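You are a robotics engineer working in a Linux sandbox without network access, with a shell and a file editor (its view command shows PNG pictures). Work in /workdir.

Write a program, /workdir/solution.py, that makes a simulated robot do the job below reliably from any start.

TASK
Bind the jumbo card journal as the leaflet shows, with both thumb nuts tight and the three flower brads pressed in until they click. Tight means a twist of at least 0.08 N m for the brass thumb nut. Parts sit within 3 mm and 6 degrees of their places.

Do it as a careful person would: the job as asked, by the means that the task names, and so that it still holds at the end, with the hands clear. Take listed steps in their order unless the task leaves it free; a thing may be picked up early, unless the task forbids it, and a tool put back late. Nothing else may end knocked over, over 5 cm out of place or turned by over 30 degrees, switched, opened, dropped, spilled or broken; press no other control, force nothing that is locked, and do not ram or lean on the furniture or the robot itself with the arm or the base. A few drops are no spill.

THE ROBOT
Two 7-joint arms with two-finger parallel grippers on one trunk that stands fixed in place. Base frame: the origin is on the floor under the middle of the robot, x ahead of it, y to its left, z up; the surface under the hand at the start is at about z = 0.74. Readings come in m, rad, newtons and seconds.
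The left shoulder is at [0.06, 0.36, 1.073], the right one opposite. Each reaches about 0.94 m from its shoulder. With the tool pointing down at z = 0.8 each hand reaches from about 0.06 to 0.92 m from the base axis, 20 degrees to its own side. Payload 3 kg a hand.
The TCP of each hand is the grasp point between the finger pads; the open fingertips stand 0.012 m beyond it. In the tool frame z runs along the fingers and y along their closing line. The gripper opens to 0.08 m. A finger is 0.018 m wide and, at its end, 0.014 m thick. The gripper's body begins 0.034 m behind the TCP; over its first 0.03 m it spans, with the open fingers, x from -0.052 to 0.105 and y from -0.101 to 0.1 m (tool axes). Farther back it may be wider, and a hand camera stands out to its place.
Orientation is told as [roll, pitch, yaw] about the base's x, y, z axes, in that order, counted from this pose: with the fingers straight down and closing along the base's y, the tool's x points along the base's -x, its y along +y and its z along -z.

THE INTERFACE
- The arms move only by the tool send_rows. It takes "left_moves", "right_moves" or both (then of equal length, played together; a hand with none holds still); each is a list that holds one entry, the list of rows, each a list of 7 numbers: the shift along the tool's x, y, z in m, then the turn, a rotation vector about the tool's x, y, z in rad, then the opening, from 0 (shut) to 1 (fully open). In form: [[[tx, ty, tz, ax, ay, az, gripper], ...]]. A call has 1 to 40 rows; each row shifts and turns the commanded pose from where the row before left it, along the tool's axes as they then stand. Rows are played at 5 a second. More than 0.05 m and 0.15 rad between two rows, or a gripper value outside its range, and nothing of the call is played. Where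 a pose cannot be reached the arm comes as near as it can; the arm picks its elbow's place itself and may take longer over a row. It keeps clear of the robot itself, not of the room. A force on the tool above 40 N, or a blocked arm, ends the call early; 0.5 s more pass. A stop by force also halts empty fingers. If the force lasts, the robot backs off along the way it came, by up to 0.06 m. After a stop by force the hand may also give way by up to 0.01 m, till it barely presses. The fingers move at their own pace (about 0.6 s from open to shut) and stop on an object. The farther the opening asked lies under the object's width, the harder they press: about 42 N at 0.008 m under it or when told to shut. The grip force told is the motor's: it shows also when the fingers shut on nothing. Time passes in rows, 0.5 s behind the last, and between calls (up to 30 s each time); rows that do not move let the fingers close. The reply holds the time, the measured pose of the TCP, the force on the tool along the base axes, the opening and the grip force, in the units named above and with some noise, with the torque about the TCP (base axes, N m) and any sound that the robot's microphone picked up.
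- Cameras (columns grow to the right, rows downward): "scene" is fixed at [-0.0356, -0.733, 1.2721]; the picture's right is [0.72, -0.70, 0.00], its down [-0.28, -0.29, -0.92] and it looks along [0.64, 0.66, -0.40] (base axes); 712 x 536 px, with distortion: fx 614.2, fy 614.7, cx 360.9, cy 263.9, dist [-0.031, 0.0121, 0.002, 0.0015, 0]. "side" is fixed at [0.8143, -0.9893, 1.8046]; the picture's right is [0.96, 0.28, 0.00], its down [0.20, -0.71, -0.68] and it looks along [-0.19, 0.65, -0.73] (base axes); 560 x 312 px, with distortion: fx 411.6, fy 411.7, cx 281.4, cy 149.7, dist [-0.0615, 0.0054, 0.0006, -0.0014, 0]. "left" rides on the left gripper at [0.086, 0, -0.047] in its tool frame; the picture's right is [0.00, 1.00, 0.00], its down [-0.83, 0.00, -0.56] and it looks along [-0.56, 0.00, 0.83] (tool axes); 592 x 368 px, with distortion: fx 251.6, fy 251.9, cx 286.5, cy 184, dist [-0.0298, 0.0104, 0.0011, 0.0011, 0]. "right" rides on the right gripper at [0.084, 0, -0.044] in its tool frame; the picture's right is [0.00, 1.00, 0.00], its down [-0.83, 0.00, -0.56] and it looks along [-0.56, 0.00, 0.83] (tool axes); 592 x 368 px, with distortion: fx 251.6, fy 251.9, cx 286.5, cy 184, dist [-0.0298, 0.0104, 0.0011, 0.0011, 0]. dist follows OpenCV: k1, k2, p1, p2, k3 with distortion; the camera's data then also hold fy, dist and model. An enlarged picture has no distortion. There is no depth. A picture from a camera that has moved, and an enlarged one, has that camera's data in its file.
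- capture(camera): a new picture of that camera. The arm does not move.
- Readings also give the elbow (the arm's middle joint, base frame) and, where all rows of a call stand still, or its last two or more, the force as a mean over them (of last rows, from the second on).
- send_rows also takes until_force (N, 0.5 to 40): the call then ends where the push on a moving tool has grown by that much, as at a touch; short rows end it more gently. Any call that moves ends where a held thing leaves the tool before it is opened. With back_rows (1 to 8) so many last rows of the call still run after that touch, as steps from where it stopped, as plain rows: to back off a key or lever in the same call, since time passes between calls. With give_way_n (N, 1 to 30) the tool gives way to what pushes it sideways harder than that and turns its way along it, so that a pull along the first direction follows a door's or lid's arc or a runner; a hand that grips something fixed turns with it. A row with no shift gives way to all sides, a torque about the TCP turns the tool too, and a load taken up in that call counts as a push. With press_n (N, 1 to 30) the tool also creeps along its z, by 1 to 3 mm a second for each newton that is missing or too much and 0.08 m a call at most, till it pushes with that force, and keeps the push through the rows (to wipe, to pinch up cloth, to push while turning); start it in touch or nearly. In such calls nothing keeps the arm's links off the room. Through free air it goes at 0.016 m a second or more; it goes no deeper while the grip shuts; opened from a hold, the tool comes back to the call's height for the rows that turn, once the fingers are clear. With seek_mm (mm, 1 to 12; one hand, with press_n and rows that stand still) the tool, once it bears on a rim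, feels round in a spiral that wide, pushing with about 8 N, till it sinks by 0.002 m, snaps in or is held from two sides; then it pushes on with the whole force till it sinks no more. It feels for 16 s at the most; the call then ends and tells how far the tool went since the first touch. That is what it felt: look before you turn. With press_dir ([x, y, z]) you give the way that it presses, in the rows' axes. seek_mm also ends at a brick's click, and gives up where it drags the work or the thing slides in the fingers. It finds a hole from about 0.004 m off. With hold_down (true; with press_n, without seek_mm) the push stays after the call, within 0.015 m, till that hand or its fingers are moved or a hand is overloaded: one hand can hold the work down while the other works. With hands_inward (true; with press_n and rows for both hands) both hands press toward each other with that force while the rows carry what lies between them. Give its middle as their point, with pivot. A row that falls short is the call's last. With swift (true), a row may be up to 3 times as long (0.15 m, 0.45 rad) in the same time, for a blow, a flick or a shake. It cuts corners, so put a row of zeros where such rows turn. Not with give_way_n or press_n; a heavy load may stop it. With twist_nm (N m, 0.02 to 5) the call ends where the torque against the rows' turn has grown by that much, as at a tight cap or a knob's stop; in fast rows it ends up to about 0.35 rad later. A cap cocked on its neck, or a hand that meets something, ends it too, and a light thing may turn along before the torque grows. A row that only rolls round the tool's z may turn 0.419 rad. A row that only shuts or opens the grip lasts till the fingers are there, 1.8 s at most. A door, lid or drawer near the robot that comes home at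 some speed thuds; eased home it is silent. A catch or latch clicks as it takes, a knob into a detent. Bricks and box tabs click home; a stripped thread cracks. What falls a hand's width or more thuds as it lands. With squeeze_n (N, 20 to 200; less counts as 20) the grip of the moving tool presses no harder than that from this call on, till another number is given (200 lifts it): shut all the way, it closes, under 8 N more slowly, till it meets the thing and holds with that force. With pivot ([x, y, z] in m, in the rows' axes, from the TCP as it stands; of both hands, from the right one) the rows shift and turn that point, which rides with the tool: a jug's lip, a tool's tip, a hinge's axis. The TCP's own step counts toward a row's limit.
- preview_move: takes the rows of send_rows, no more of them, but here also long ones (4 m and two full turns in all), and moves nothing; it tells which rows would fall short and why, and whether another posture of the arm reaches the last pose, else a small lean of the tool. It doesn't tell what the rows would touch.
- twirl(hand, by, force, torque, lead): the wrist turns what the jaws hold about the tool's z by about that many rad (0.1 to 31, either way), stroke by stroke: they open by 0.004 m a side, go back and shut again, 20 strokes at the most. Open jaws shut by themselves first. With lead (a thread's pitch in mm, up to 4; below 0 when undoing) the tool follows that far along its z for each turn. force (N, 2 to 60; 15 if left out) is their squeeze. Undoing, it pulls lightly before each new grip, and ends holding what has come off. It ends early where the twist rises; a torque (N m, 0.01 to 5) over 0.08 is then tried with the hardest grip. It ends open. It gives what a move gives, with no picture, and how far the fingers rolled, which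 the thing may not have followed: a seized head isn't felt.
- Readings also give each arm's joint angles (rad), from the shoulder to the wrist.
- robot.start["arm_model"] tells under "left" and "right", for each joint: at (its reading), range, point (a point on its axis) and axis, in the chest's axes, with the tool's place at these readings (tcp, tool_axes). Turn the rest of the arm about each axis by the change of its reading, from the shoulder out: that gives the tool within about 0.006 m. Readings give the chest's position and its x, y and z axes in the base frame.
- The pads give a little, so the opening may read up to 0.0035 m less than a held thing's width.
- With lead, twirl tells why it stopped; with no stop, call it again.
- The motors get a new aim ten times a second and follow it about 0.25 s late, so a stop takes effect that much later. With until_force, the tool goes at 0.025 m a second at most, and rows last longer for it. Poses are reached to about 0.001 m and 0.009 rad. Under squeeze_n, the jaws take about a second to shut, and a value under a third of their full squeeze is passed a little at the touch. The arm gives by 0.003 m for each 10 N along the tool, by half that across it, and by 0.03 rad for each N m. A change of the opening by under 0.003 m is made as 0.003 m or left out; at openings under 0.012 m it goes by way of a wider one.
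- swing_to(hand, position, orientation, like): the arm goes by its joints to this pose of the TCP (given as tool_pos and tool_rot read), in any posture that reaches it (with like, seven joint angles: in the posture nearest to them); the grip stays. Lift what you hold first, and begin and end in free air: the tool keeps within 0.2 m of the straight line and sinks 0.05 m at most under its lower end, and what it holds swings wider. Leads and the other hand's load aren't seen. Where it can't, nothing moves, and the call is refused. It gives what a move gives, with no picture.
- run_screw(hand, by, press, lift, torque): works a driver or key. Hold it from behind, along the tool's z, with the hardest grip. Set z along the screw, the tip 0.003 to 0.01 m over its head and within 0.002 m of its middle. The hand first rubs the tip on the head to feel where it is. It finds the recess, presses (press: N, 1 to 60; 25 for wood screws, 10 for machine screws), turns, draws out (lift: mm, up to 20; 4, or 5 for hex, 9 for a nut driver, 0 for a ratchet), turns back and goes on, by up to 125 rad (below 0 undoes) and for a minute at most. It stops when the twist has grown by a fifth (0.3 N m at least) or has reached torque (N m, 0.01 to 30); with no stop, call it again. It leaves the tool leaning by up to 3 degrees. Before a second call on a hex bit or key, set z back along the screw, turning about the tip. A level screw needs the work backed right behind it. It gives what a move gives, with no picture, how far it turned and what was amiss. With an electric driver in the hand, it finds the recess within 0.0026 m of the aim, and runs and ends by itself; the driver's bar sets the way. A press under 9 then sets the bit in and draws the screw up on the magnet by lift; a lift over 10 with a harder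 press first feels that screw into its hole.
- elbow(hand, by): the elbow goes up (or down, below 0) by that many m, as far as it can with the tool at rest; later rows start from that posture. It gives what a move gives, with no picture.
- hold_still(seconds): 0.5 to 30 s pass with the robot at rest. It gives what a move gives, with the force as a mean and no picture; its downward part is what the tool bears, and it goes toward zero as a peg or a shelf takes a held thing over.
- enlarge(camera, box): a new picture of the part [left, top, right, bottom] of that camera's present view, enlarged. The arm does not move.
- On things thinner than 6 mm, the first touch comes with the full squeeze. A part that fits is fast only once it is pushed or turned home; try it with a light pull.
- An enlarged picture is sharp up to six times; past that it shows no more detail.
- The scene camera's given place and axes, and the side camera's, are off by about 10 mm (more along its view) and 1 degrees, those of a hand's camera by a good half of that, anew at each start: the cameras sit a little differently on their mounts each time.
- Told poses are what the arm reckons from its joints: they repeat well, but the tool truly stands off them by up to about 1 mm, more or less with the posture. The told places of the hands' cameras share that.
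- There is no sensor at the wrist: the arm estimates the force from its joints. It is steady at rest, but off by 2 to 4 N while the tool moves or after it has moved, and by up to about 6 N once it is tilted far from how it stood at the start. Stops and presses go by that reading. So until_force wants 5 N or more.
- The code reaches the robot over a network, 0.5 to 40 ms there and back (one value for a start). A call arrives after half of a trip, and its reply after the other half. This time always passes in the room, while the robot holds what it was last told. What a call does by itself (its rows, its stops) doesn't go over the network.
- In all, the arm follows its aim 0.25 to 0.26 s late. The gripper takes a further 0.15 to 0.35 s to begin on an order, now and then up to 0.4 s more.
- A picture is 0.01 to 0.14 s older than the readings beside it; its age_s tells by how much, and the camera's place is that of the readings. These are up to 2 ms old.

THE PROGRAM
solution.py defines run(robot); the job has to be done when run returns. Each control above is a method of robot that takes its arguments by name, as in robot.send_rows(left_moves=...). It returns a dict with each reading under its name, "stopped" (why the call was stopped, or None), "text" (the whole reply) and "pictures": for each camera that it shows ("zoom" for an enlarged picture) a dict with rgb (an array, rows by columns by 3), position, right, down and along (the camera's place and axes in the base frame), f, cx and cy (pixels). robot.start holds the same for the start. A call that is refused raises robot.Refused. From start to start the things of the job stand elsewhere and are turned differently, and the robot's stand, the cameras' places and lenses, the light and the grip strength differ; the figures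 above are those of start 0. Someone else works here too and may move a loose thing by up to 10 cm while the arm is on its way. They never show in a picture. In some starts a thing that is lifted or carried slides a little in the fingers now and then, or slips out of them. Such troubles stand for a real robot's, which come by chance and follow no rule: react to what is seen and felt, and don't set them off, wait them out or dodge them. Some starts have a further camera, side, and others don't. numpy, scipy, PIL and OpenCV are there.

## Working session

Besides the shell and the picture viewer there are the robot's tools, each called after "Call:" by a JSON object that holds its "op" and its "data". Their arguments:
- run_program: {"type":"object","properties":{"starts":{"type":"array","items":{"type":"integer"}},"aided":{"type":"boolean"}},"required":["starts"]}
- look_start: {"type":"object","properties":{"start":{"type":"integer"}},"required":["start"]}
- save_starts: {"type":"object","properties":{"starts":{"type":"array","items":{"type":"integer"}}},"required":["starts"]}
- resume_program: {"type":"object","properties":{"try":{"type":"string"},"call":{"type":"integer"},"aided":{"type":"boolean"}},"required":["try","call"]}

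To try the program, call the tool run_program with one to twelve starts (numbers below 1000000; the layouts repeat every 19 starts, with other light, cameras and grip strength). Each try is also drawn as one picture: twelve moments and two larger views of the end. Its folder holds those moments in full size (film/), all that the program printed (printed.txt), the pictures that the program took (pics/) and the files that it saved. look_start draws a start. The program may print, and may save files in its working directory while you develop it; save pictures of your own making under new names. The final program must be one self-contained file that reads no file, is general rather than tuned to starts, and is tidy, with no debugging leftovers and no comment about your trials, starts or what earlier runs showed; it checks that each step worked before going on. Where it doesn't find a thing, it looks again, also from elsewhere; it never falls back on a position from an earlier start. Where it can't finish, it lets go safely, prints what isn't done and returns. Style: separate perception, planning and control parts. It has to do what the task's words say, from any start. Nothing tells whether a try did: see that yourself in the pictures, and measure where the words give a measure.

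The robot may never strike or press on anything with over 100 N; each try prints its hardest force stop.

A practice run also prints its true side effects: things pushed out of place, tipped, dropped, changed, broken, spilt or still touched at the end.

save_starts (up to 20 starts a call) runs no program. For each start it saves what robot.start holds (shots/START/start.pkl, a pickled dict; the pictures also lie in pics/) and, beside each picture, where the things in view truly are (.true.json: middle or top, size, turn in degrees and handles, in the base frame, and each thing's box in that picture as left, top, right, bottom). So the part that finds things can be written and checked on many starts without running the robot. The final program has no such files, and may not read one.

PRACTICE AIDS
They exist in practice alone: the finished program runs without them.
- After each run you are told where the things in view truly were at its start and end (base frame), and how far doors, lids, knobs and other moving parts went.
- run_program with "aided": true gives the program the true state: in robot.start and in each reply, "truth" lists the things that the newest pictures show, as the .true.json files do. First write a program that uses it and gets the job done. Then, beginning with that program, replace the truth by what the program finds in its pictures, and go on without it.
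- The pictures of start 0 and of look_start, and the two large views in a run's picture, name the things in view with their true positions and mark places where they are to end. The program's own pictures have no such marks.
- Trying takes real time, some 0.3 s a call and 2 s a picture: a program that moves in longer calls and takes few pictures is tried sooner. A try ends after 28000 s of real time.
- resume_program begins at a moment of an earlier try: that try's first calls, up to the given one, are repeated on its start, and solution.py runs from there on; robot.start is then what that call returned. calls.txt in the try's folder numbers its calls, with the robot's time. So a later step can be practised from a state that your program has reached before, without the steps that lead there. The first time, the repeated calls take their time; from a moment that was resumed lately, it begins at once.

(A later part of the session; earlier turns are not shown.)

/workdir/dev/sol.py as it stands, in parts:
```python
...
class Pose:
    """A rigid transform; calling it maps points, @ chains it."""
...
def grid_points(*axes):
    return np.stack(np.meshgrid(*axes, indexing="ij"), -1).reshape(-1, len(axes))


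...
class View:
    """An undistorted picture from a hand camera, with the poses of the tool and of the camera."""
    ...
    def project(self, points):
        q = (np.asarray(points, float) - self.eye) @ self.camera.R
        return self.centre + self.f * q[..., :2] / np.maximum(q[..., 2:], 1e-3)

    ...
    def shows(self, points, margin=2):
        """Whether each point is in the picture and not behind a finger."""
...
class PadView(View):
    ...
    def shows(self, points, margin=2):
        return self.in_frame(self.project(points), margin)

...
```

```bash
cd /workdir; cat src/20_views.py src/40_hand.py dev/tmp_plan.py dev/t_survey.py
```

```text
# ----------------------------------------------------------------------------
# Perception: pictures and model fitting
# ----------------------------------------------------------------------------

def nominal_mount():
    sin, cos = np.sin(CAMERA_TILT), np.cos(CAMERA_TILT)
    return Pose(np.array([[0, 1, 0], [-cos, 0, -sin], [-sin, 0, cos]]).T, CAMERA_PLACE)


def finger_boxes(gap):
    """Boxes (low, high) in the tool frame that hold the two fingers."""
    boxes = []
    for low, high in (((-9, 0, -6), (9, 14.5, 12)), ((-10, 8, -14), (10, 21, -6)), ((-10.5, 11, -36), (10.5, 27, -14))):
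        low, high = np.array(low) * MM + [0, gap / 2, 0], np.array(high) * MM + [0, gap / 2, 0]
        boxes.append((low, high))
        boxes.append((np.array([low[0], -high[1], low[2]]), np.array([high[0], -low[1], high[2]])))
    return boxes


class View:
    """An undistorted picture from a hand camera, with the poses of the tool and of the camera."""

    def __init__(self, picture, tool, mount, gap):
        self.rgb = np.ascontiguousarray(picture["rgb"][..., :3])
        self.smooth = cv2.GaussianBlur(self.rgb.astype(np.float32), (0, 0), 0.9)
        self.f = float(picture["f"])
        self.centre = np.array([picture["cx"], picture["cy"]], float)
        self.tool, self.gap = tool, gap
        self.camera = tool @ mount

    @property
    def eye(self):
        return self.camera.t

    def project(self, points):
        q = (np.asarray(points, float) - self.eye) @ self.camera.R
        return self.centre + self.f * q[..., :2] / np.maximum(q[..., 2:], 1e-3)

    def rays(self, pixels):
        x = (np.asarray(pixels, float) - self.centre) / self.f
        return unit(np.concatenate([x, np.ones_like(x[..., :1])], -1) @ self.camera.R.T)

    def on_plane(self, pixels, z):
        rays = self.rays(pixels)
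        return self.eye + rays * (z - self.eye[2]) / np.minimum(rays[..., 2:], -1e-3)

    def scale_at(self, point):
        """Pixels per metre at that point."""
        return self.f / max((point - self.eye) @ self.camera.axis, 1e-3)

    def in_frame(self, pixels, margin=2):
        size = np.array(self.rgb.shape[1::-1])
        return np.all((pixels >= margin) & (pixels <= size - 1 - margin), axis=-1)

    def shows(self, points, margin=2):
        """Whether each point is in the picture and not behind a finger."""
        seen = self.in_frame(self.project(points), margin)
        to_tool = self.tool.inv()
        eye, local = to_tool(self.eye), to_tool(points)
        ahead = local - eye
        low_in_view = seen & (ahead[..., 2] < -1.1 * ahead[..., 0])
        if low_in_view.any():
            local = local[low_in_view]
            hidden = [rays_hit_box(eye, local, low - 0.3 * MM, high + 0.3 * MM) for low, high in finger_boxes(self.gap)]
            seen[low_in_view] = ~np.any(hidden, axis=0)
        return seen

    def sample(self, pixels, method=cv2.INTER_LINEAR):
        pixels = np.asarray(pixels, np.float32)
        table = pixels if pixels.ndim == 3 else pixels.reshape(1, -1, 2)
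        colours = cv2.remap(self.smooth, table, None, method, borderMode=cv2.BORDER_REPLICATE)
        return colours.reshape(pixels.shape[:-1] + (3,))

    def colours(self, points):
        return self.sample(self.project(points))

    def project_outline(self, outline):
        """Pixels of an outline's points and the normals of its edges in the picture."""
        pixels = self.project(outline[:, :3])
        along = unit(self.project(outline[:, :3] + 1e-4 * outline[:, 3:6]) - pixels)
        return pixels, np.column_stack([along[:, 1], -along[:, 0]])


def find_edges(view, pixels, normals, reach):
    """Offset along each normal of the best colour edge within reach (pixels), and its contrast."""
    step = 0.5 if reach < 8 else 1.0
    steps = np.arange(-np.ceil(reach) - 2, np.ceil(reach) + 2.01, step)
    profile = np.sqrt(np.maximum(view.sample(pixels[:, None] + steps[:, None] * normals[:, None], cv2.INTER_CUBIC), 0) + 30)
    span = int(round(1 / step))
    slope = np.linalg.norm(profile[:, 2 * span:] - profile[:, :-2 * span], axis=-1)
    steps = steps[span + 1:-span - 1]
    before, here, after = slope[:, :-2], slope[:, 1:-1], slope[:, 2:]
    merit = np.where((here >= before) & (here >= after), np.sqrt(here) * (1 - 0.45 * (steps / (reach + 1)) ** 2), 0)
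    rows, best = np.arange(len(pixels)), merit.argmax(1)
    b, h, a = before[rows, best], here[rows, best], after[rows, best]
    offset = steps[best] + step * np.clip(0.5 * (b - a) / np.minimum(b - 2 * h + a, -1e-6), -1, 1)
    return offset, np.where(merit[rows, best] > 0, h, 0)


Fit = namedtuple("Fit", "pose support count")


def refine(views, outline_of, pose, reaches, spread):
    """Move a model until its outline lies on the edges in the views.

    outline_of(view, pose) gives the visible outline in the model's frame. reaches are the search distances of the
    rounds. spread tells how far the pose is expected to shift along and to turn about the base axes.
    The result's support is the share of the outline that ends on an edge.
    """
    stiffness = np.diag(1 / np.asarray(spread, float) ** 2)
    moved = np.zeros(6)
    support = count = 0
    for reach in reaches:
        normal_matrix, gradient = stiffness.copy(), -stiffness @ moved
        hits = count = 0
        for view in views:
            local = outline_of(view, pose)
            outline = np.hstack([pose(local[:, :3]), local[:, 3:6] @ pose.R.T])
            outline = outline[view.shows(outline[:, :3], 4)]
            if len(outline) == 0:
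                continue
            pixels, normals = view.project_outline(outline)
            scale = view.scale_at(outline[:, :3].mean(0))
            reach_px = max(2.5, reach * scale)
            offset, contrast = find_edges(view, pixels, normals, reach_px)
            q = (outline[:, :3] - view.eye) @ view.camera.R
            slope = np.column_stack([normals, -(normals * q[:, :2]).sum(1) / q[:, 2]]) * (view.f / q[:, 2:])
            slope = slope @ view.camera.R.T
            jacobian = np.hstack([slope, np.cross(outline[:, :3] - pose.t, slope)])
            clear = np.clip((contrast - 0.15) / 0.35, 0, 1)
            weight = 0.3 * clear / (1 + (offset / (0.35 * reach_px)) ** 2) ** 2
            normal_matrix += jacobian.T @ (jacobian * weight[:, None])
            gradient += jacobian.T @ (weight * offset)
            hits += (clear * (np.abs(offset) < max(1.2, 0.25 * MM * scale))).sum()
            count += len(offset)
        step = np.linalg.solve(normal_matrix, gradient)
        moved += step
        pose = Pose(turn(step[3:]) @ pose.R, pose.t + step[:3])
        support = hits / max(count, 1)
    return Fit(pose, support, count)


def pad_corners(side):
    return PAD_OUTLINE * [1, side, 1] + [0, side * FULL_GAP / 2, 0]


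class PadView(View):
    """A picture of one open finger, taken as if the camera sat exactly on its mount."""

    def __init__(self, picture, side):
        super().__init__(picture, Pose(), nominal_mount(), FULL_GAP)
        self.side = side

    def shows(self, points, margin=2):
        return self.in_frame(self.project(points), margin)

    def pad_ray(self):
        """The ray to the middle of the dark pad, and how well its silhouette matched."""
        corners = pad_corners(self.side)
        middle = self.project(corners.mean(0))
        darkness = cv2.resize(-np.sqrt(self.smooth.max(-1)), None, fx=0.25, fy=0.25, interpolation=cv2.INTER_AREA)
        darkness = cv2.copyMakeBorder(darkness, 45, 45, 45, 45, cv2.BORDER_REPLICATE)
        found = []
        for size in (0.82, 0.9, 1.0, 1.1, 1.22):
            shape = np.zeros((91, 91), np.float32)
            cv2.fillPoly(shape, [np.int32(16 * (45 + size * (self.project(corners) - middle) / 4))], 1, shift=4)
            _, match, _, place = cv2.minMaxLoc(cv2.matchTemplate(darkness, shape, cv2.TM_CCOEFF_NORMED))
            found.append((match, place))
        match, place = max(found)
        return self.rays(4 * np.array(place) + 1.5), match


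def calibrate_mount(views):
    """The camera's true pose in the tool frame, from pictures of the hand's own open fingers."""
    lhs, rhs = np.zeros((3, 3)), np.zeros(3)
    for side in (-1, 1):
        ray, _ = max((view.pad_ray() for view in views if view.side == side), key=lambda found: found[1])
        across = np.eye(3) - np.outer(ray, ray)
        lhs += across
        rhs += across @ (CAMERA_PLACE - pad_corners(side).mean(0))

    def outline_of(view, _pose):
        corners = pad_corners(view.side)
        edges = ((1, 16), (3, 10), (5, 2), (8, 3), (9, 3), (10, 6), (11, 3), (13, 9), (14, 10), (15, 10))
        return np.vstack([line_edge(corners[i], corners[(i + 1) % 16], count, 0.15) for i, count in edges])

    reaches = MM * np.array([1.6, 1.6, 1.2, 0.8, 0.6, 0.4, 0.3, 0.25, 0.25])
    fit = refine(views, outline_of, Pose(t=np.linalg.solve(lhs, rhs)), reaches, [0.01] * 3 + [0.008] * 3)
    return fit._replace(pose=fit.pose.inv() @ nominal_mount())


# ----------------------------------------------------------------------------
# Control: one arm with its gripper and camera
# ----------------------------------------------------------------------------

class Hand:
    """Moves one arm from its measured pose to wanted poses and takes pictures with its camera."""

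    def __init__(self, robot, name, readings):
        self.robot, self.name, self.readings = robot, name, readings
        self.side = 1 if name == "left" else -1
        self.mount = nominal_mount()
        self.opening = self.gap
        self.lens = robot.capture(camera=name)["pictures"][name]

    def reading(self, key):
        return self.readings[f"{self.name}_{key}"]

    @property
    def pose(self):
        return tool_pose(self.reading("tool_pos"), *self.reading("tool_rot"))

    @property
    def gap(self):
        return float(self.reading("finger_gap"))

    def send(self, steps, **options):
        """Play rows of (shift, turn) with the present opening."""
        grip = float(np.clip(self.opening / FULL_GAP, 0, 1))
        rows = [[float(value) for value in step] + [grip] for step in steps]
        for first in range(0, len(rows), 40):
            reply = self.robot.send_rows(**{f"{self.name}_moves": [rows[first:first + 40]]}, **options)
            self.readings.update(reply)
            if reply["stopped"]:
                break
        return reply

    def wait(self, rows=1, **options):
        return self.send(np.zeros((rows, 6)), **options)

    def open_to(self, gap):
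        self.opening = gap
        return self.wait(2)

    def steps_through(self, poses, speed, spin):
        """Rows along straight lines through the poses, easing in and out."""
        poses = [self.pose] + list(poses)
        knots = np.array([np.r_[pose.t, tool_angles(pose)] for pose in poses])
        knots[:, 5] = [unwrapped_yaw(self.side, pose) for pose in poses]
        change = np.diff(knots, axis=0)
        lengths = np.maximum(np.linalg.norm(change[:, :3], axis=1) / speed, np.linalg.norm(change[:, 3:], axis=1) / spin)
        marks = np.r_[0, np.cumsum(5 * lengths + 1e-9)]
        count = int(np.ceil(marks[-1]))
        shares = np.r_[0.5, np.ones(count - 1), 0.5, 0.15] if count > 1 else np.ones(1)
        times = marks[-1] * np.cumsum(shares) / shares.sum()
        path = np.column_stack([np.interp(times, marks, column) for column in knots.T])
        steps, here = [], poses[0]
        for knot in path:
            there = tool_pose(knot[:3], *knot[3:])
            steps.append(np.r_[(there.t - here.t) @ here.R, rotation_between(here, there)])
            here = there
        return steps

    def move(self, *poses, speed=0.22, spin=0.65, **options):
        return self.send(self.steps_through(poses, speed, spin), **options)

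    def picture(self, box):
        return self.robot.enlarge(camera=self.name, box=[int(round(edge)) for edge in box])["pictures"]["zoom"]

    def box_round(self, point, radius):
        """The part of the camera's picture that shows a ball given in the tool frame."""
        x, y, depth = self.mount.inv()(point)
        depth = max(depth, 0.02)
        size = np.array(self.lens["rgb"].shape[1::-1], float)
        ray = np.array([x, y]) / depth
        r2 = min(ray @ ray, 2.0)
        k1, k2 = self.lens.get("dist", (0, 0))[:2]
        middle = [self.lens["cx"], self.lens["cy"]] + self.lens["f"] * ray * (1 + k1 * r2 + k2 * r2 * r2)
        half = size * np.clip(self.lens["f"] * radius / depth * np.hypot(1, ray[1]) / size[1], 1 / 12, 0.5)
        middle = np.clip(middle, half, size - half)
        return np.r_[middle - half, middle + half]

    def view(self, box):
        return View(self.picture(box), self.pose, self.mount, self.gap)

    def look(self, point, radius):
        return self.view(self.box_round(self.pose.inv()(point), radius))

    def pad_views(self):
        return [PadView(self.picture(self.box_round(pad_corners(side).mean(0), 0.019)), side) for side in (-1, 1)]


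def unwrapped_yaw(side, pose):
    middle = np.arctan2(pose.t[1] - side * 0.36, pose.t[0] - 0.06) - side * np.pi / 4
    return middle + wrap(tool_angles(pose)[2] - middle)
import pickle
def run(robot):
    rd=dict(robot.start); H=[Hand(robot,n,rd) for n in ('left','right')]
    out={'truth':robot.start['truth'],'survey':[],'pads':{},'model':robot.start['arm_model']}
    for h in H:
        pv=h.pad_views()
        h.move(tool_pose([0.5,h.side*0.42,1.05],0,0,h.side*0.3)); pv+=h.pad_views()
        fit=calibrate_mount(pv); h.mount=fit.pose; print(h.name,round(fit.support,2),(fit.pose.t*1e3).round(1),end='; ')
    for cx,pitch in ((0.5,0.45),(0.65,0.0)):
        for h in H:
            T=tool_pose([0,0,0],0,pitch,0); h.move(T.shifted(np.array([cx,h.side*0.22,1.11])-T(CAMERA_PLACE))); h.wait(2)
        for h in H:
            for j in range(2):
                for i in range(3):
                    out['survey'].append((h.name,h.picture([i*184,j*124,i*184+224,j*124+140]),h.pose.R,h.pose.t,h.mount.R,h.mount.t))
    out['leaf']=H[0].picture([0,150,350,368])
    pickle.dump(out,open('data.pkl','wb'))
```

```bash
cd /workdir; cat > dev/ortho.py <<'EOF'
import sys,pickle,glob; sys.path.insert(0,'dev')
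from sol import *
def load(s):
    f=glob.glob(f'runs/00[78]_start{s}/data.pkl')[0]
    d=pickle.load(open(f,'rb'))
    d['views']=[View(p,Pose(R,t),Pose(mR,mt),0.08) for h,p,R,t,mR,mt in d['survey']]
    return d
def ortho(views,z=0.752,res=0.001,xr=(0.3,1.0),yr=(-0.56,0.56)):
    xs=np.arange(xr[1],xr[0],-res); ys=np.arange(yr[1],yr[0],-res)
    P=grid_points(xs,ys,[z]).reshape(len(xs),len(ys),3)
    out=np.zeros(P.shape,np.uint8); best=np.zeros(P.shape[:2])
    for v in views:
        m=v.shows(P.reshape(-1,3)).reshape(P.shape[:2])
        d=P-v.eye; r=np.linalg.norm(d,axis=-1); q=m*(-d[...,2]/r)/r
        c=cv2.remap(v.rgb,v.project(P).astype(np.float32),None,cv2.INTER_LINEAR)
        k=q>best; out[k]=c[k]; best[k]=q[k]
    return out
if __name__=='__main__':
    for s in sys.argv[1:]:
        d=load(int(s)); o=ortho(d['views'],res=0.0007)
        cv2.imwrite(f'pics/o{s}.png',o[...,::-1])
EOF
OMP_NUM_THREADS=1 python3 dev/ortho.py 0 1 6; python3 -c "
import pickle
d=pickle.load(open('runs/007_start0/data.pkl','rb'))
print(d['truth'] if not isinstance(d['truth'],dict) else {k:(v if not isinstance(v,list) else v[:2]) for k,v in d['truth'].items()})" | cut -c1-1500
```

```text
[{'name': 'brown spacer bead', 'centre': [0.685, -0.13, 0.754], 'size': [0.015, 0.015, 0.009], 'yaw': -90.0, 'tilt': 0, 'foot_top_z': [0.75, 0.759]}, {'name': 'brown spacer bead', 'centre': [0.57, -0.091, 0.754], 'size': [0.015, 0.015, 0.009], 'yaw': -130.0, 'tilt': 0, 'foot_top_z': [0.75, 0.759]}, {'name': 'green fern page', 'centre': [0.549, 0.11, 0.753], 'size': [0.104, 0.124, 0.01], 'yaw': -78.0, 'tilt': 7, 'foot_top_z': [0.74, 0.767]}, {'name': 'white spacer bead', 'centre': [0.685, -0.214, 0.754], 'size': [0.015, 0.015, 0.009], 'yaw': -90.0, 'tilt': 0, 'foot_top_z': [0.75, 0.759]}, {'name':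 'white spacer bead', 'centre': [0.605, -0.029, 0.754], 'size': [0.015, 0.015, 0.009], 'yaw': -178.0, 'tilt': 0, 'foot_top_z': [0.75, 0.759]}, {'name': 'pink aster page', 'centre': [0.787, 0.25, 0.755], 'size': [0.104, 0.124, 0.01], 'yaw': -90.0, 'tilt': 0, 'foot_top_z': [0.75, 0.76]}, {'name': 'brown spacer bead', 'centre': [0.871, -0.413, 0.744], 'size': [0.015, 0.015, 0.009], 'yaw': 63.0, 'tilt': 0, 'foot_top_z': [0.74, 0.749]}, {'name': 'brown spacer bead', 'centre': [0.523, -0.102, 0.744], 'size': [0.015, 0.015, 0.009], 'yaw': 71.0, 'tilt': 0, 'foot_top_z': [0.74, 0.749]}, {'name': 'yellow daisy page', 'centre': [0.572, 0.282, 0.755], 'size': [0.104, 0.124, 0.01], 'yaw': 83.0, 'tilt': 0, 'foot_top_z': [0.75, 0.761]}, {'name': 'white spacer bead', 'centre': [0.685, -0.172, 0.754], 'size': [0.015, 0.015, 0.009], 'yaw': -90.0, 'tilt': 0, 'foot_top_z': [0.75, 0.759]}, {'name': 'white
```

View /workdir/pics/o0.png

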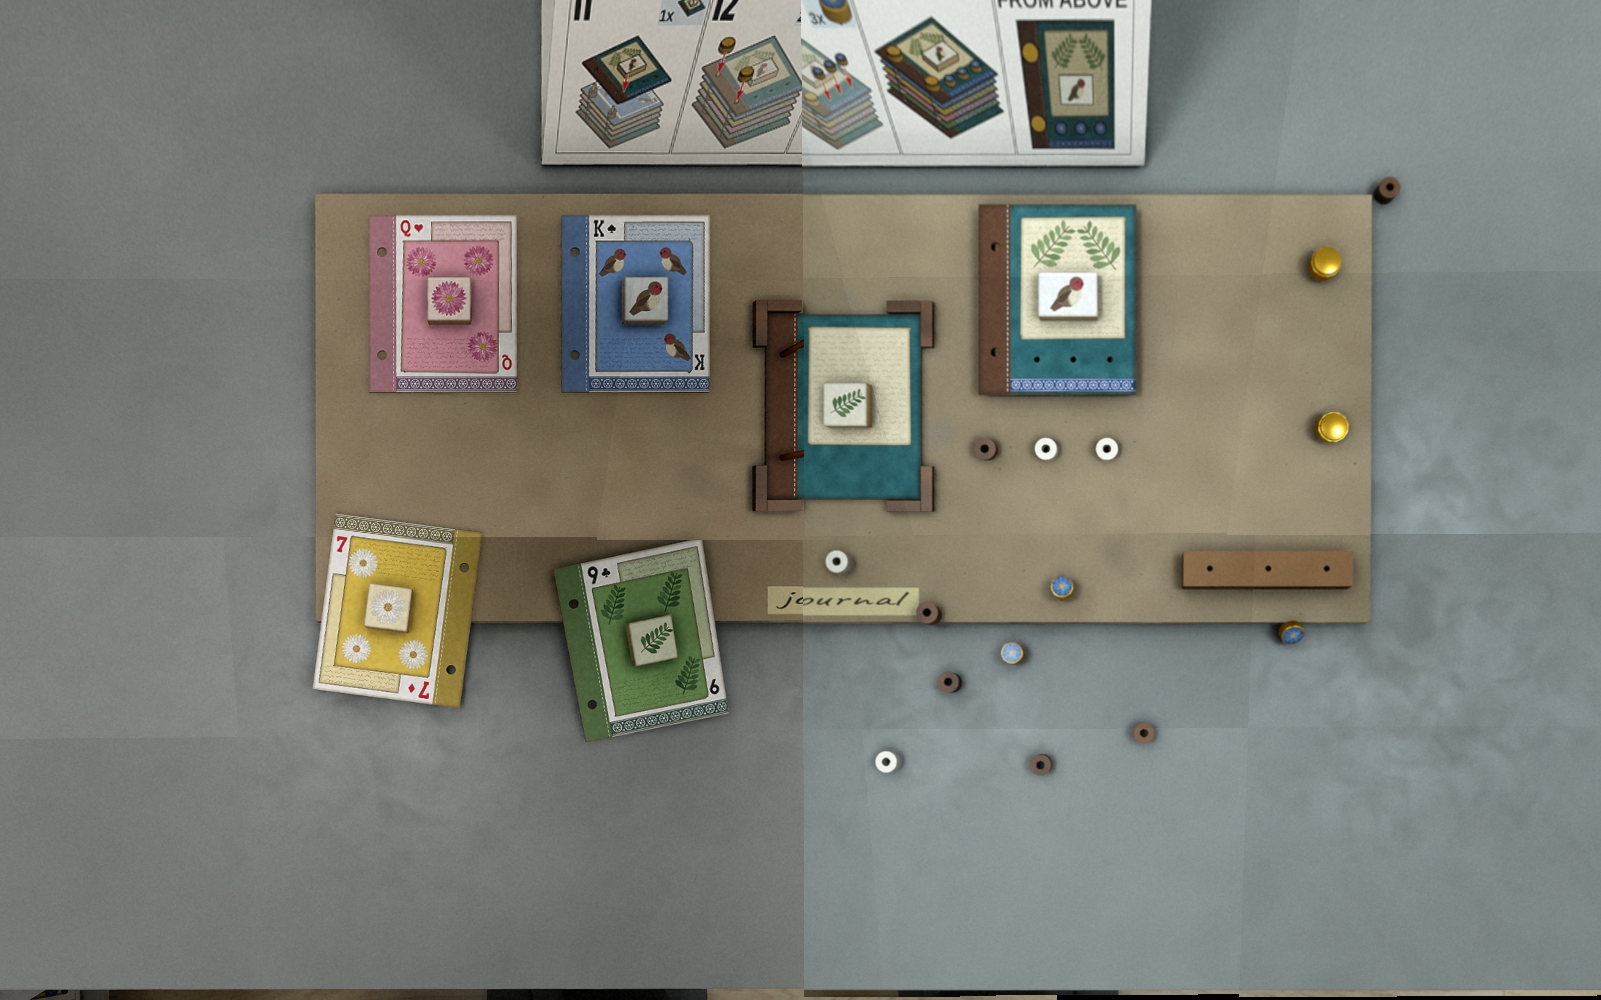

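```bash
cd /workdir; OMP_NUM_THREADS=1 python3 - <<'EOF'
import sys; sys.path.insert(0,'dev')
from ortho import *
ims=[]
for s in range(1,19):
    d=load(s); o=ortho(d['views'],res=0.0012,xr=(0.33,0.99),yr=(-0.54,0.56)); o=o.copy()
    cv2.putText(o,str(s),(5,25),0,0.9,(255,0,0),2); ims.append(o)
for k in range(3):
    g=ims[6*k:6*k+6]
    cv2.imwrite(f'pics/oo{k}.png',np.vstack([np.hstack(g[2*i:2*i+2]) for i in range(3)])[...,::-1])
EOF
```

```text
(no output)
```

View /workdir/pics/oo0.png

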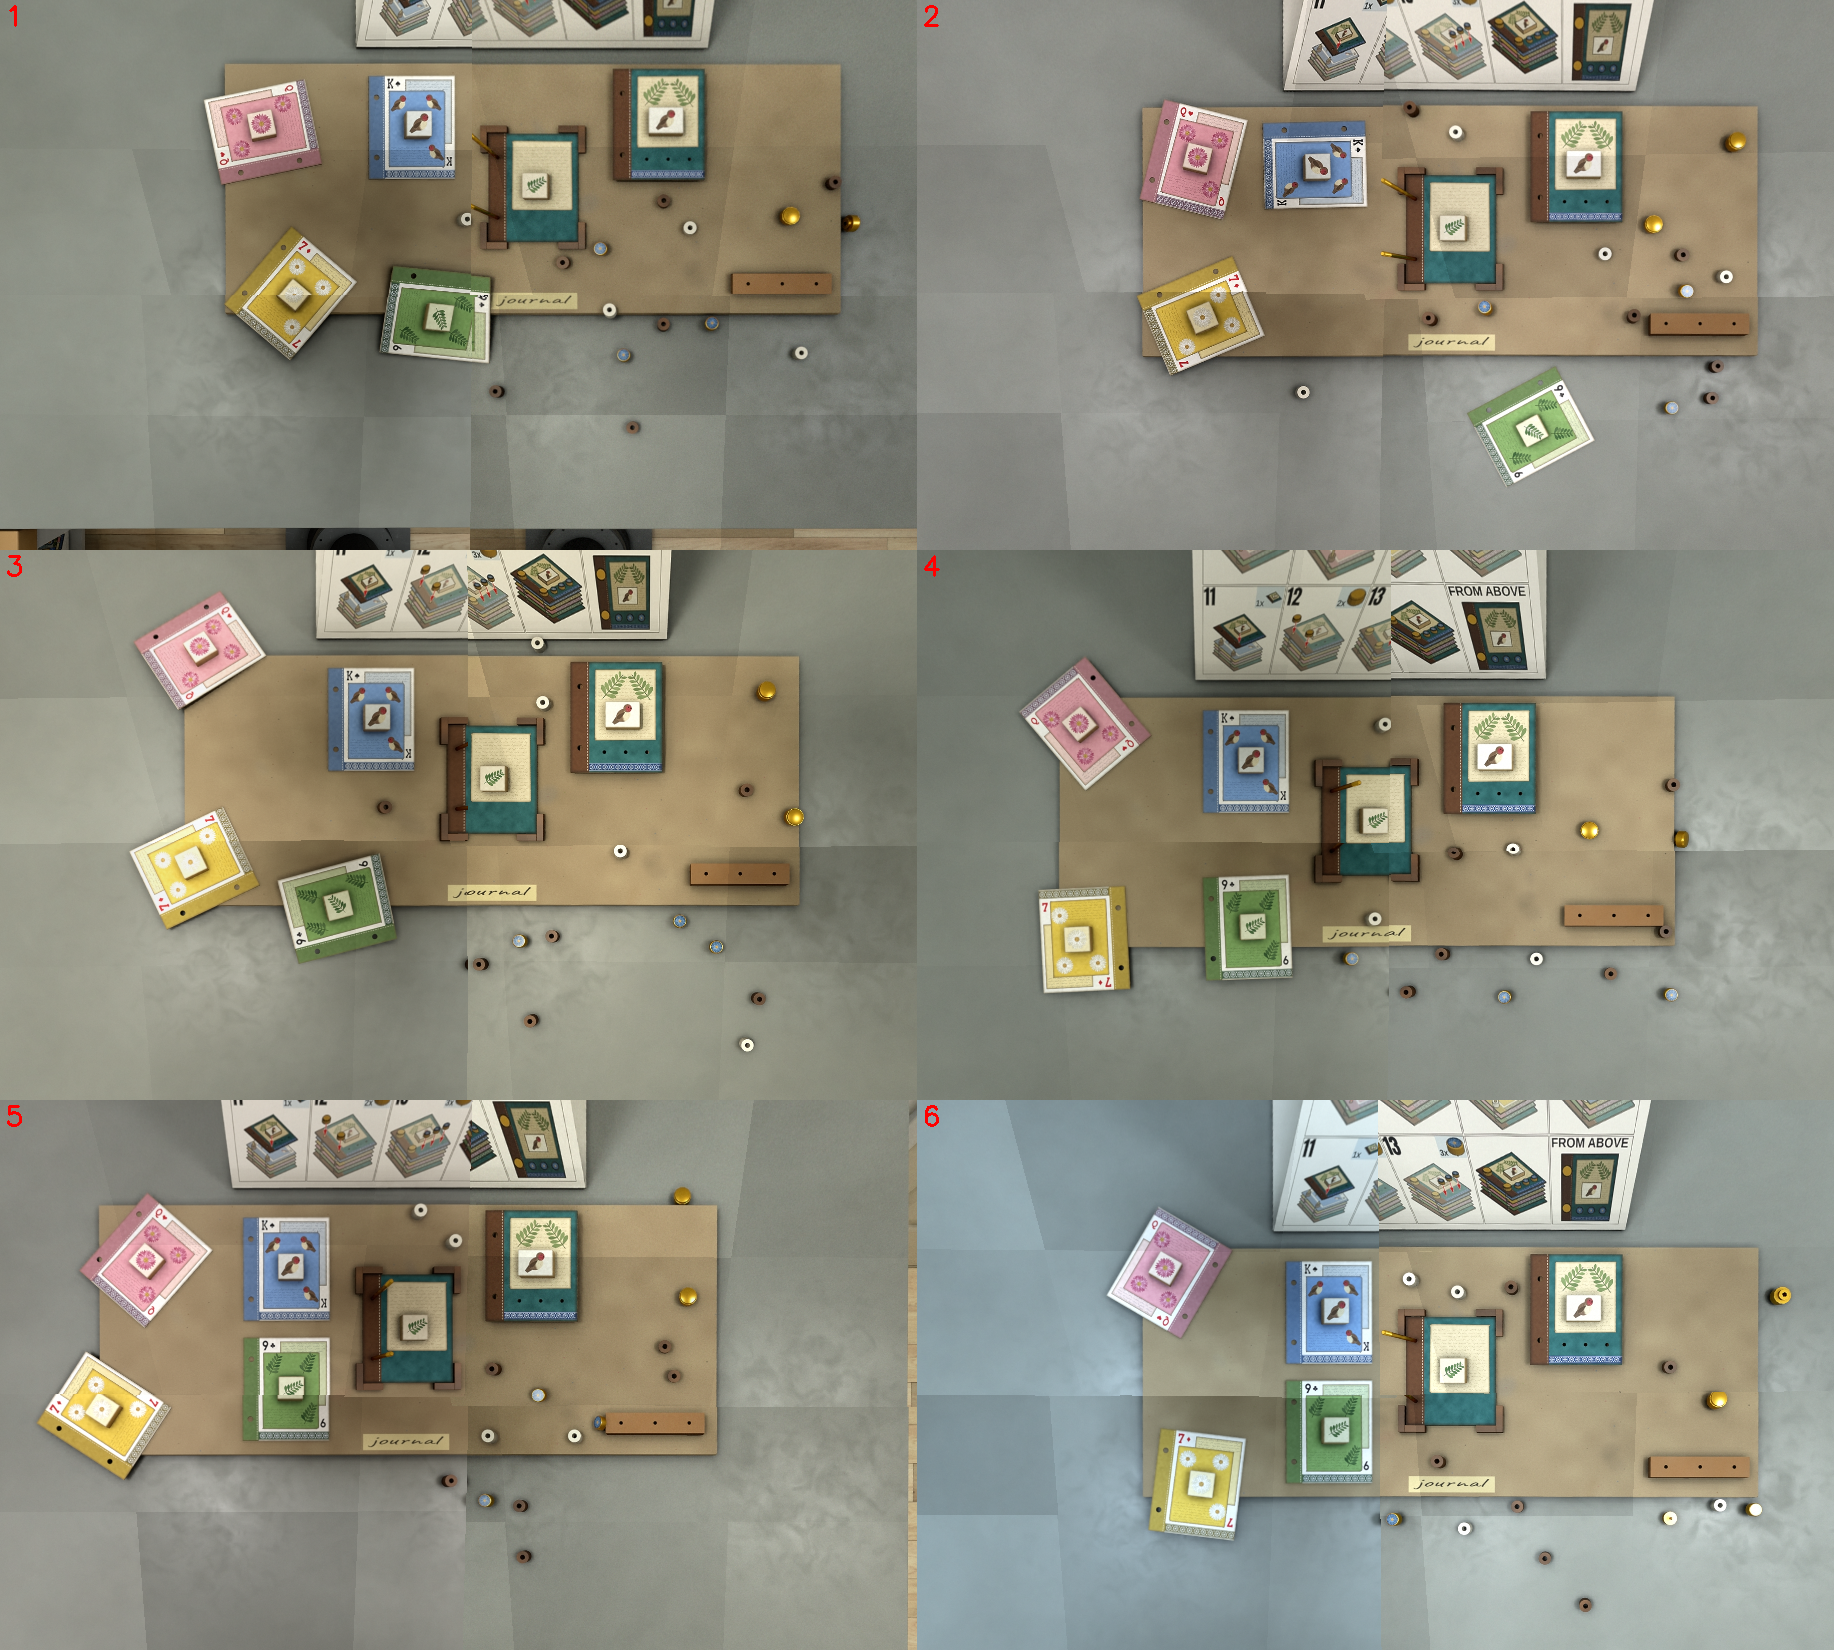

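View /workdir/pics/oo1.png

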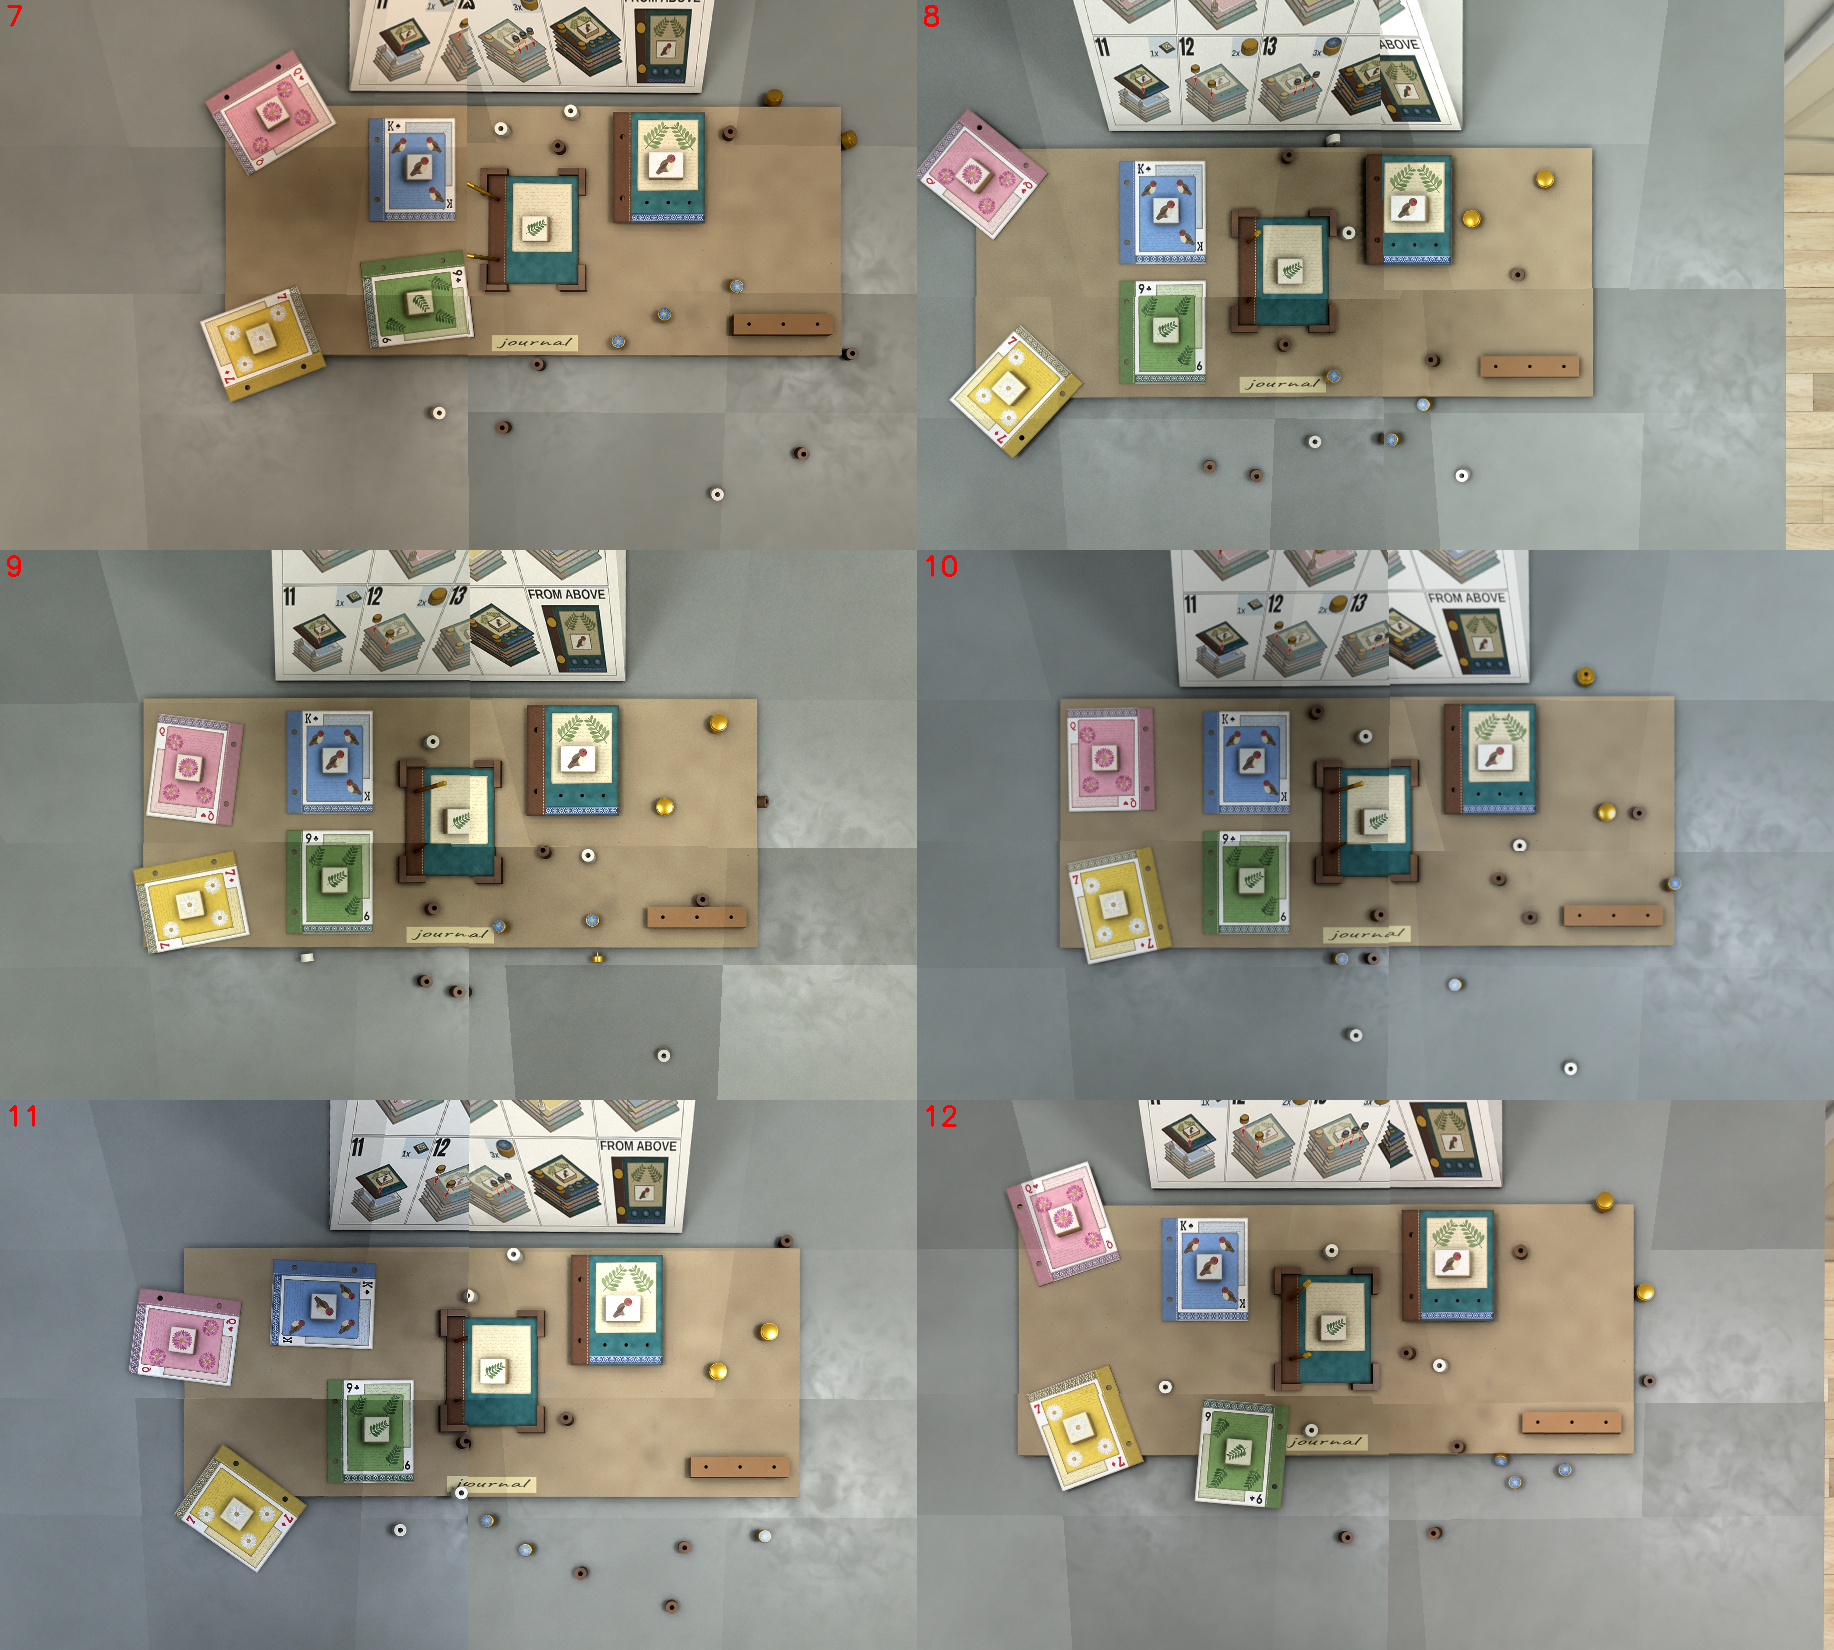

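View /workdir/pics/oo2.png

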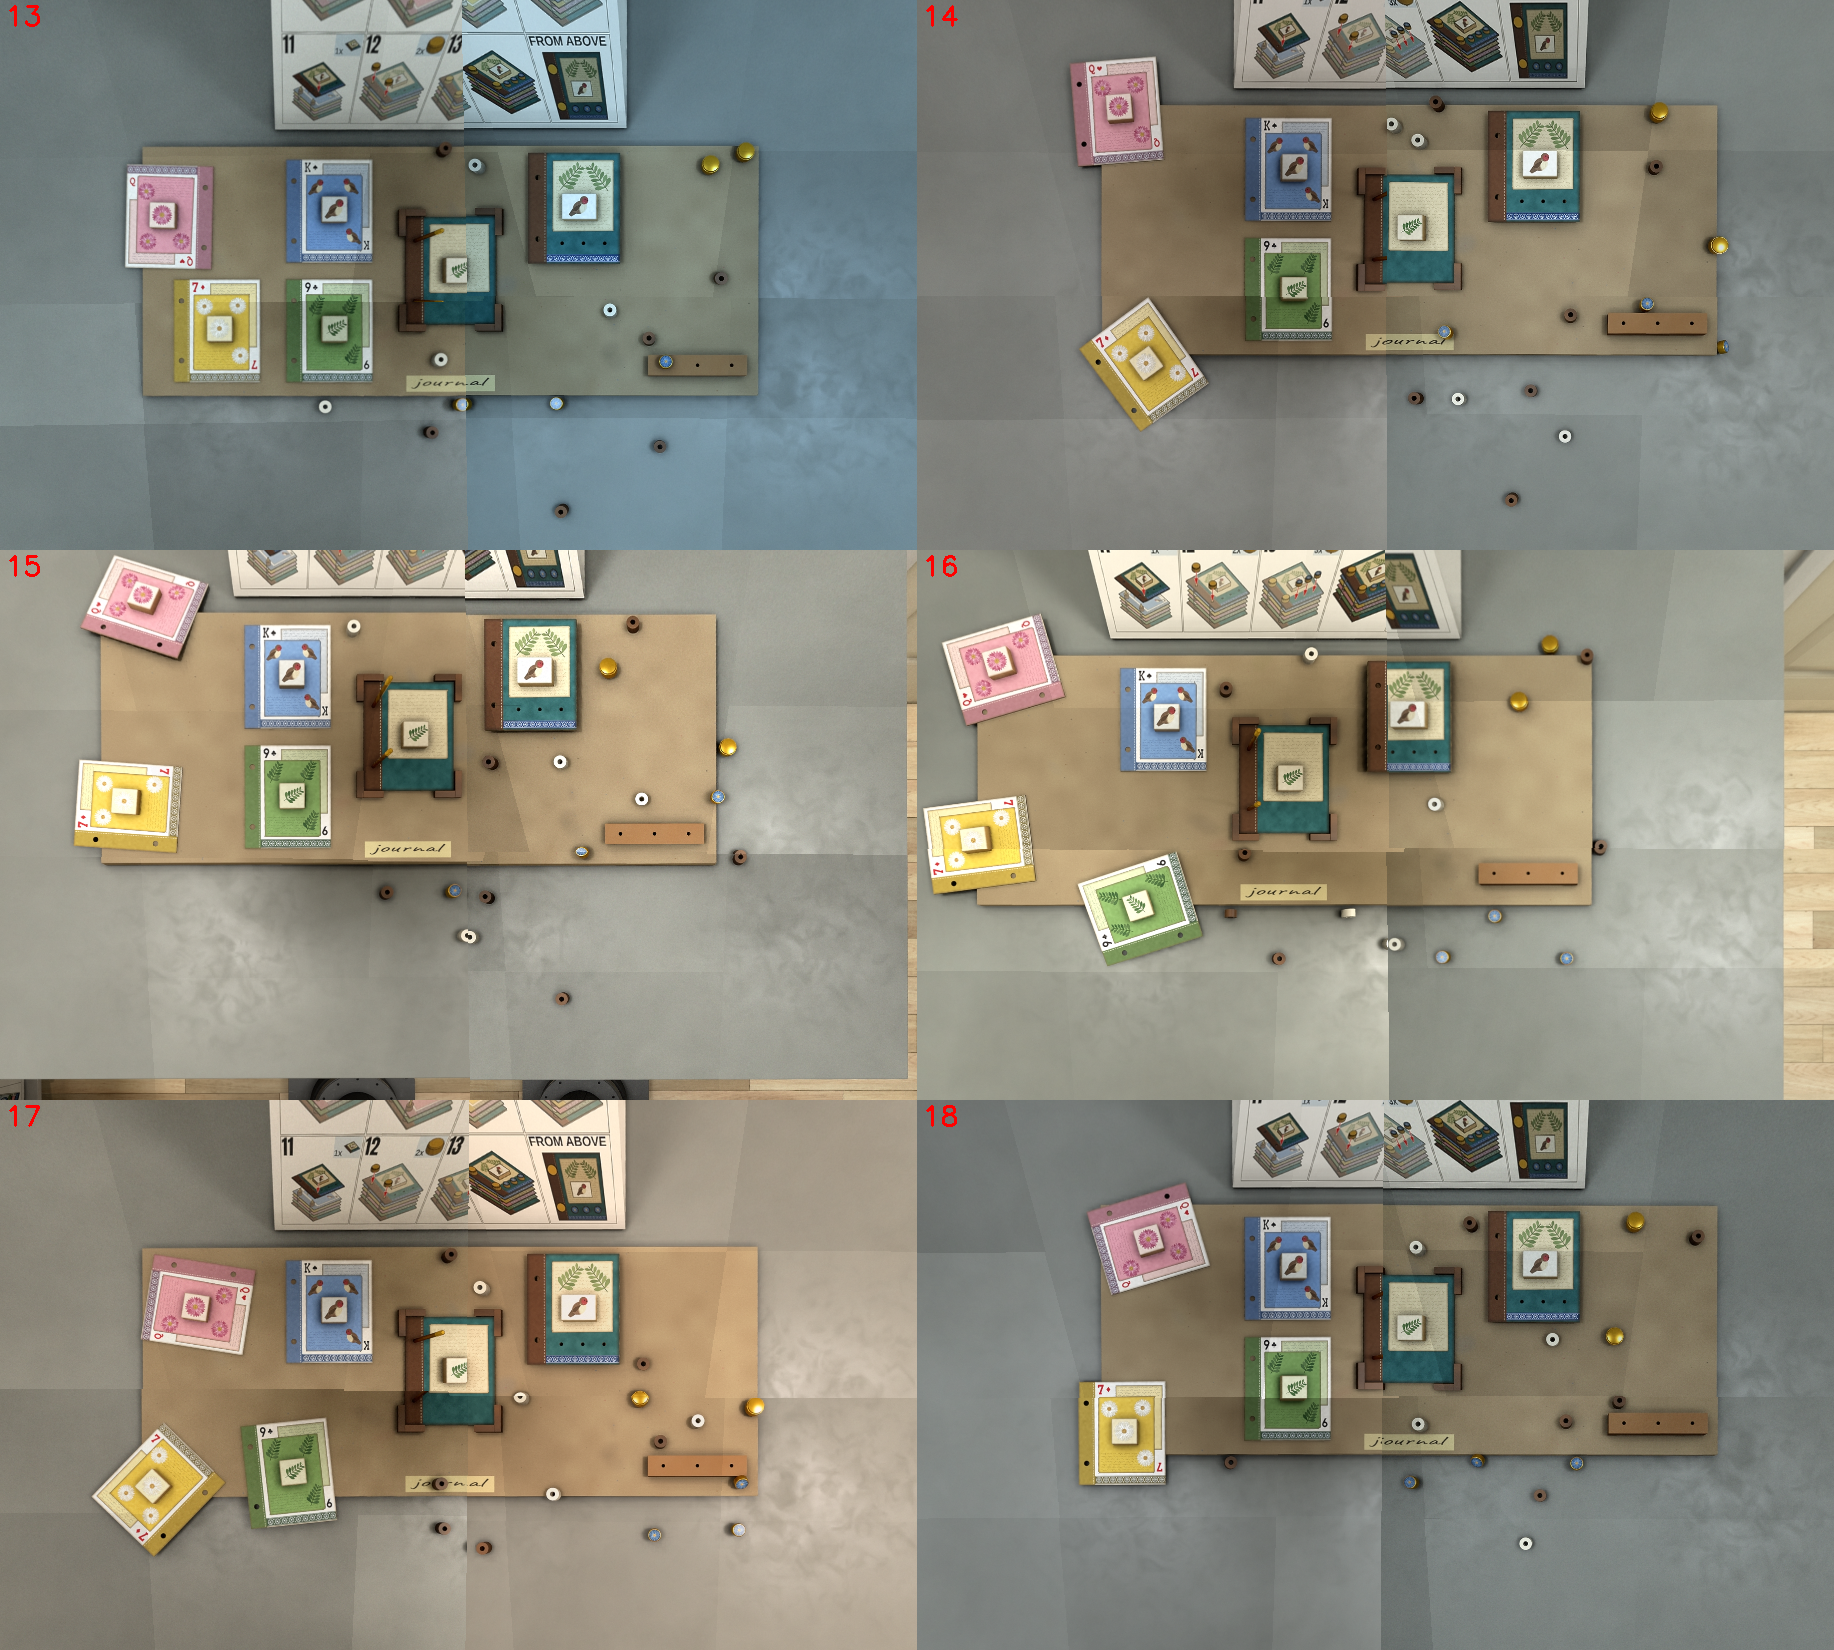

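```bash
cd /workdir
ls runs/003_start0/pics | head -60; python3 - <<'EOF'
import pickle
d=pickle.load(open('dev/cal2.pkl','rb')) if False else None
EOF
```

```text
000_left.json
000_left.png
000_right.json
000_right.png
000_scene.json
000_scene.png
000_side.json
000_side.png
002_zoom.json
002_zoom.png
004_zoom.json
004_zoom.png
006_zoom.json
006_zoom.png
009_zoom.json
009_zoom.png
011_zoom.json
011_zoom.png
015_zoom.json
015_zoom.png
017_zoom.json
017_zoom.png
019_zoom.json
019_zoom.png
022_zoom.json
022_zoom.png
024_zoom.json
024_zoom.png
026_zoom.json
026_zoom.png
029_zoom.json
029_zoom.png
```

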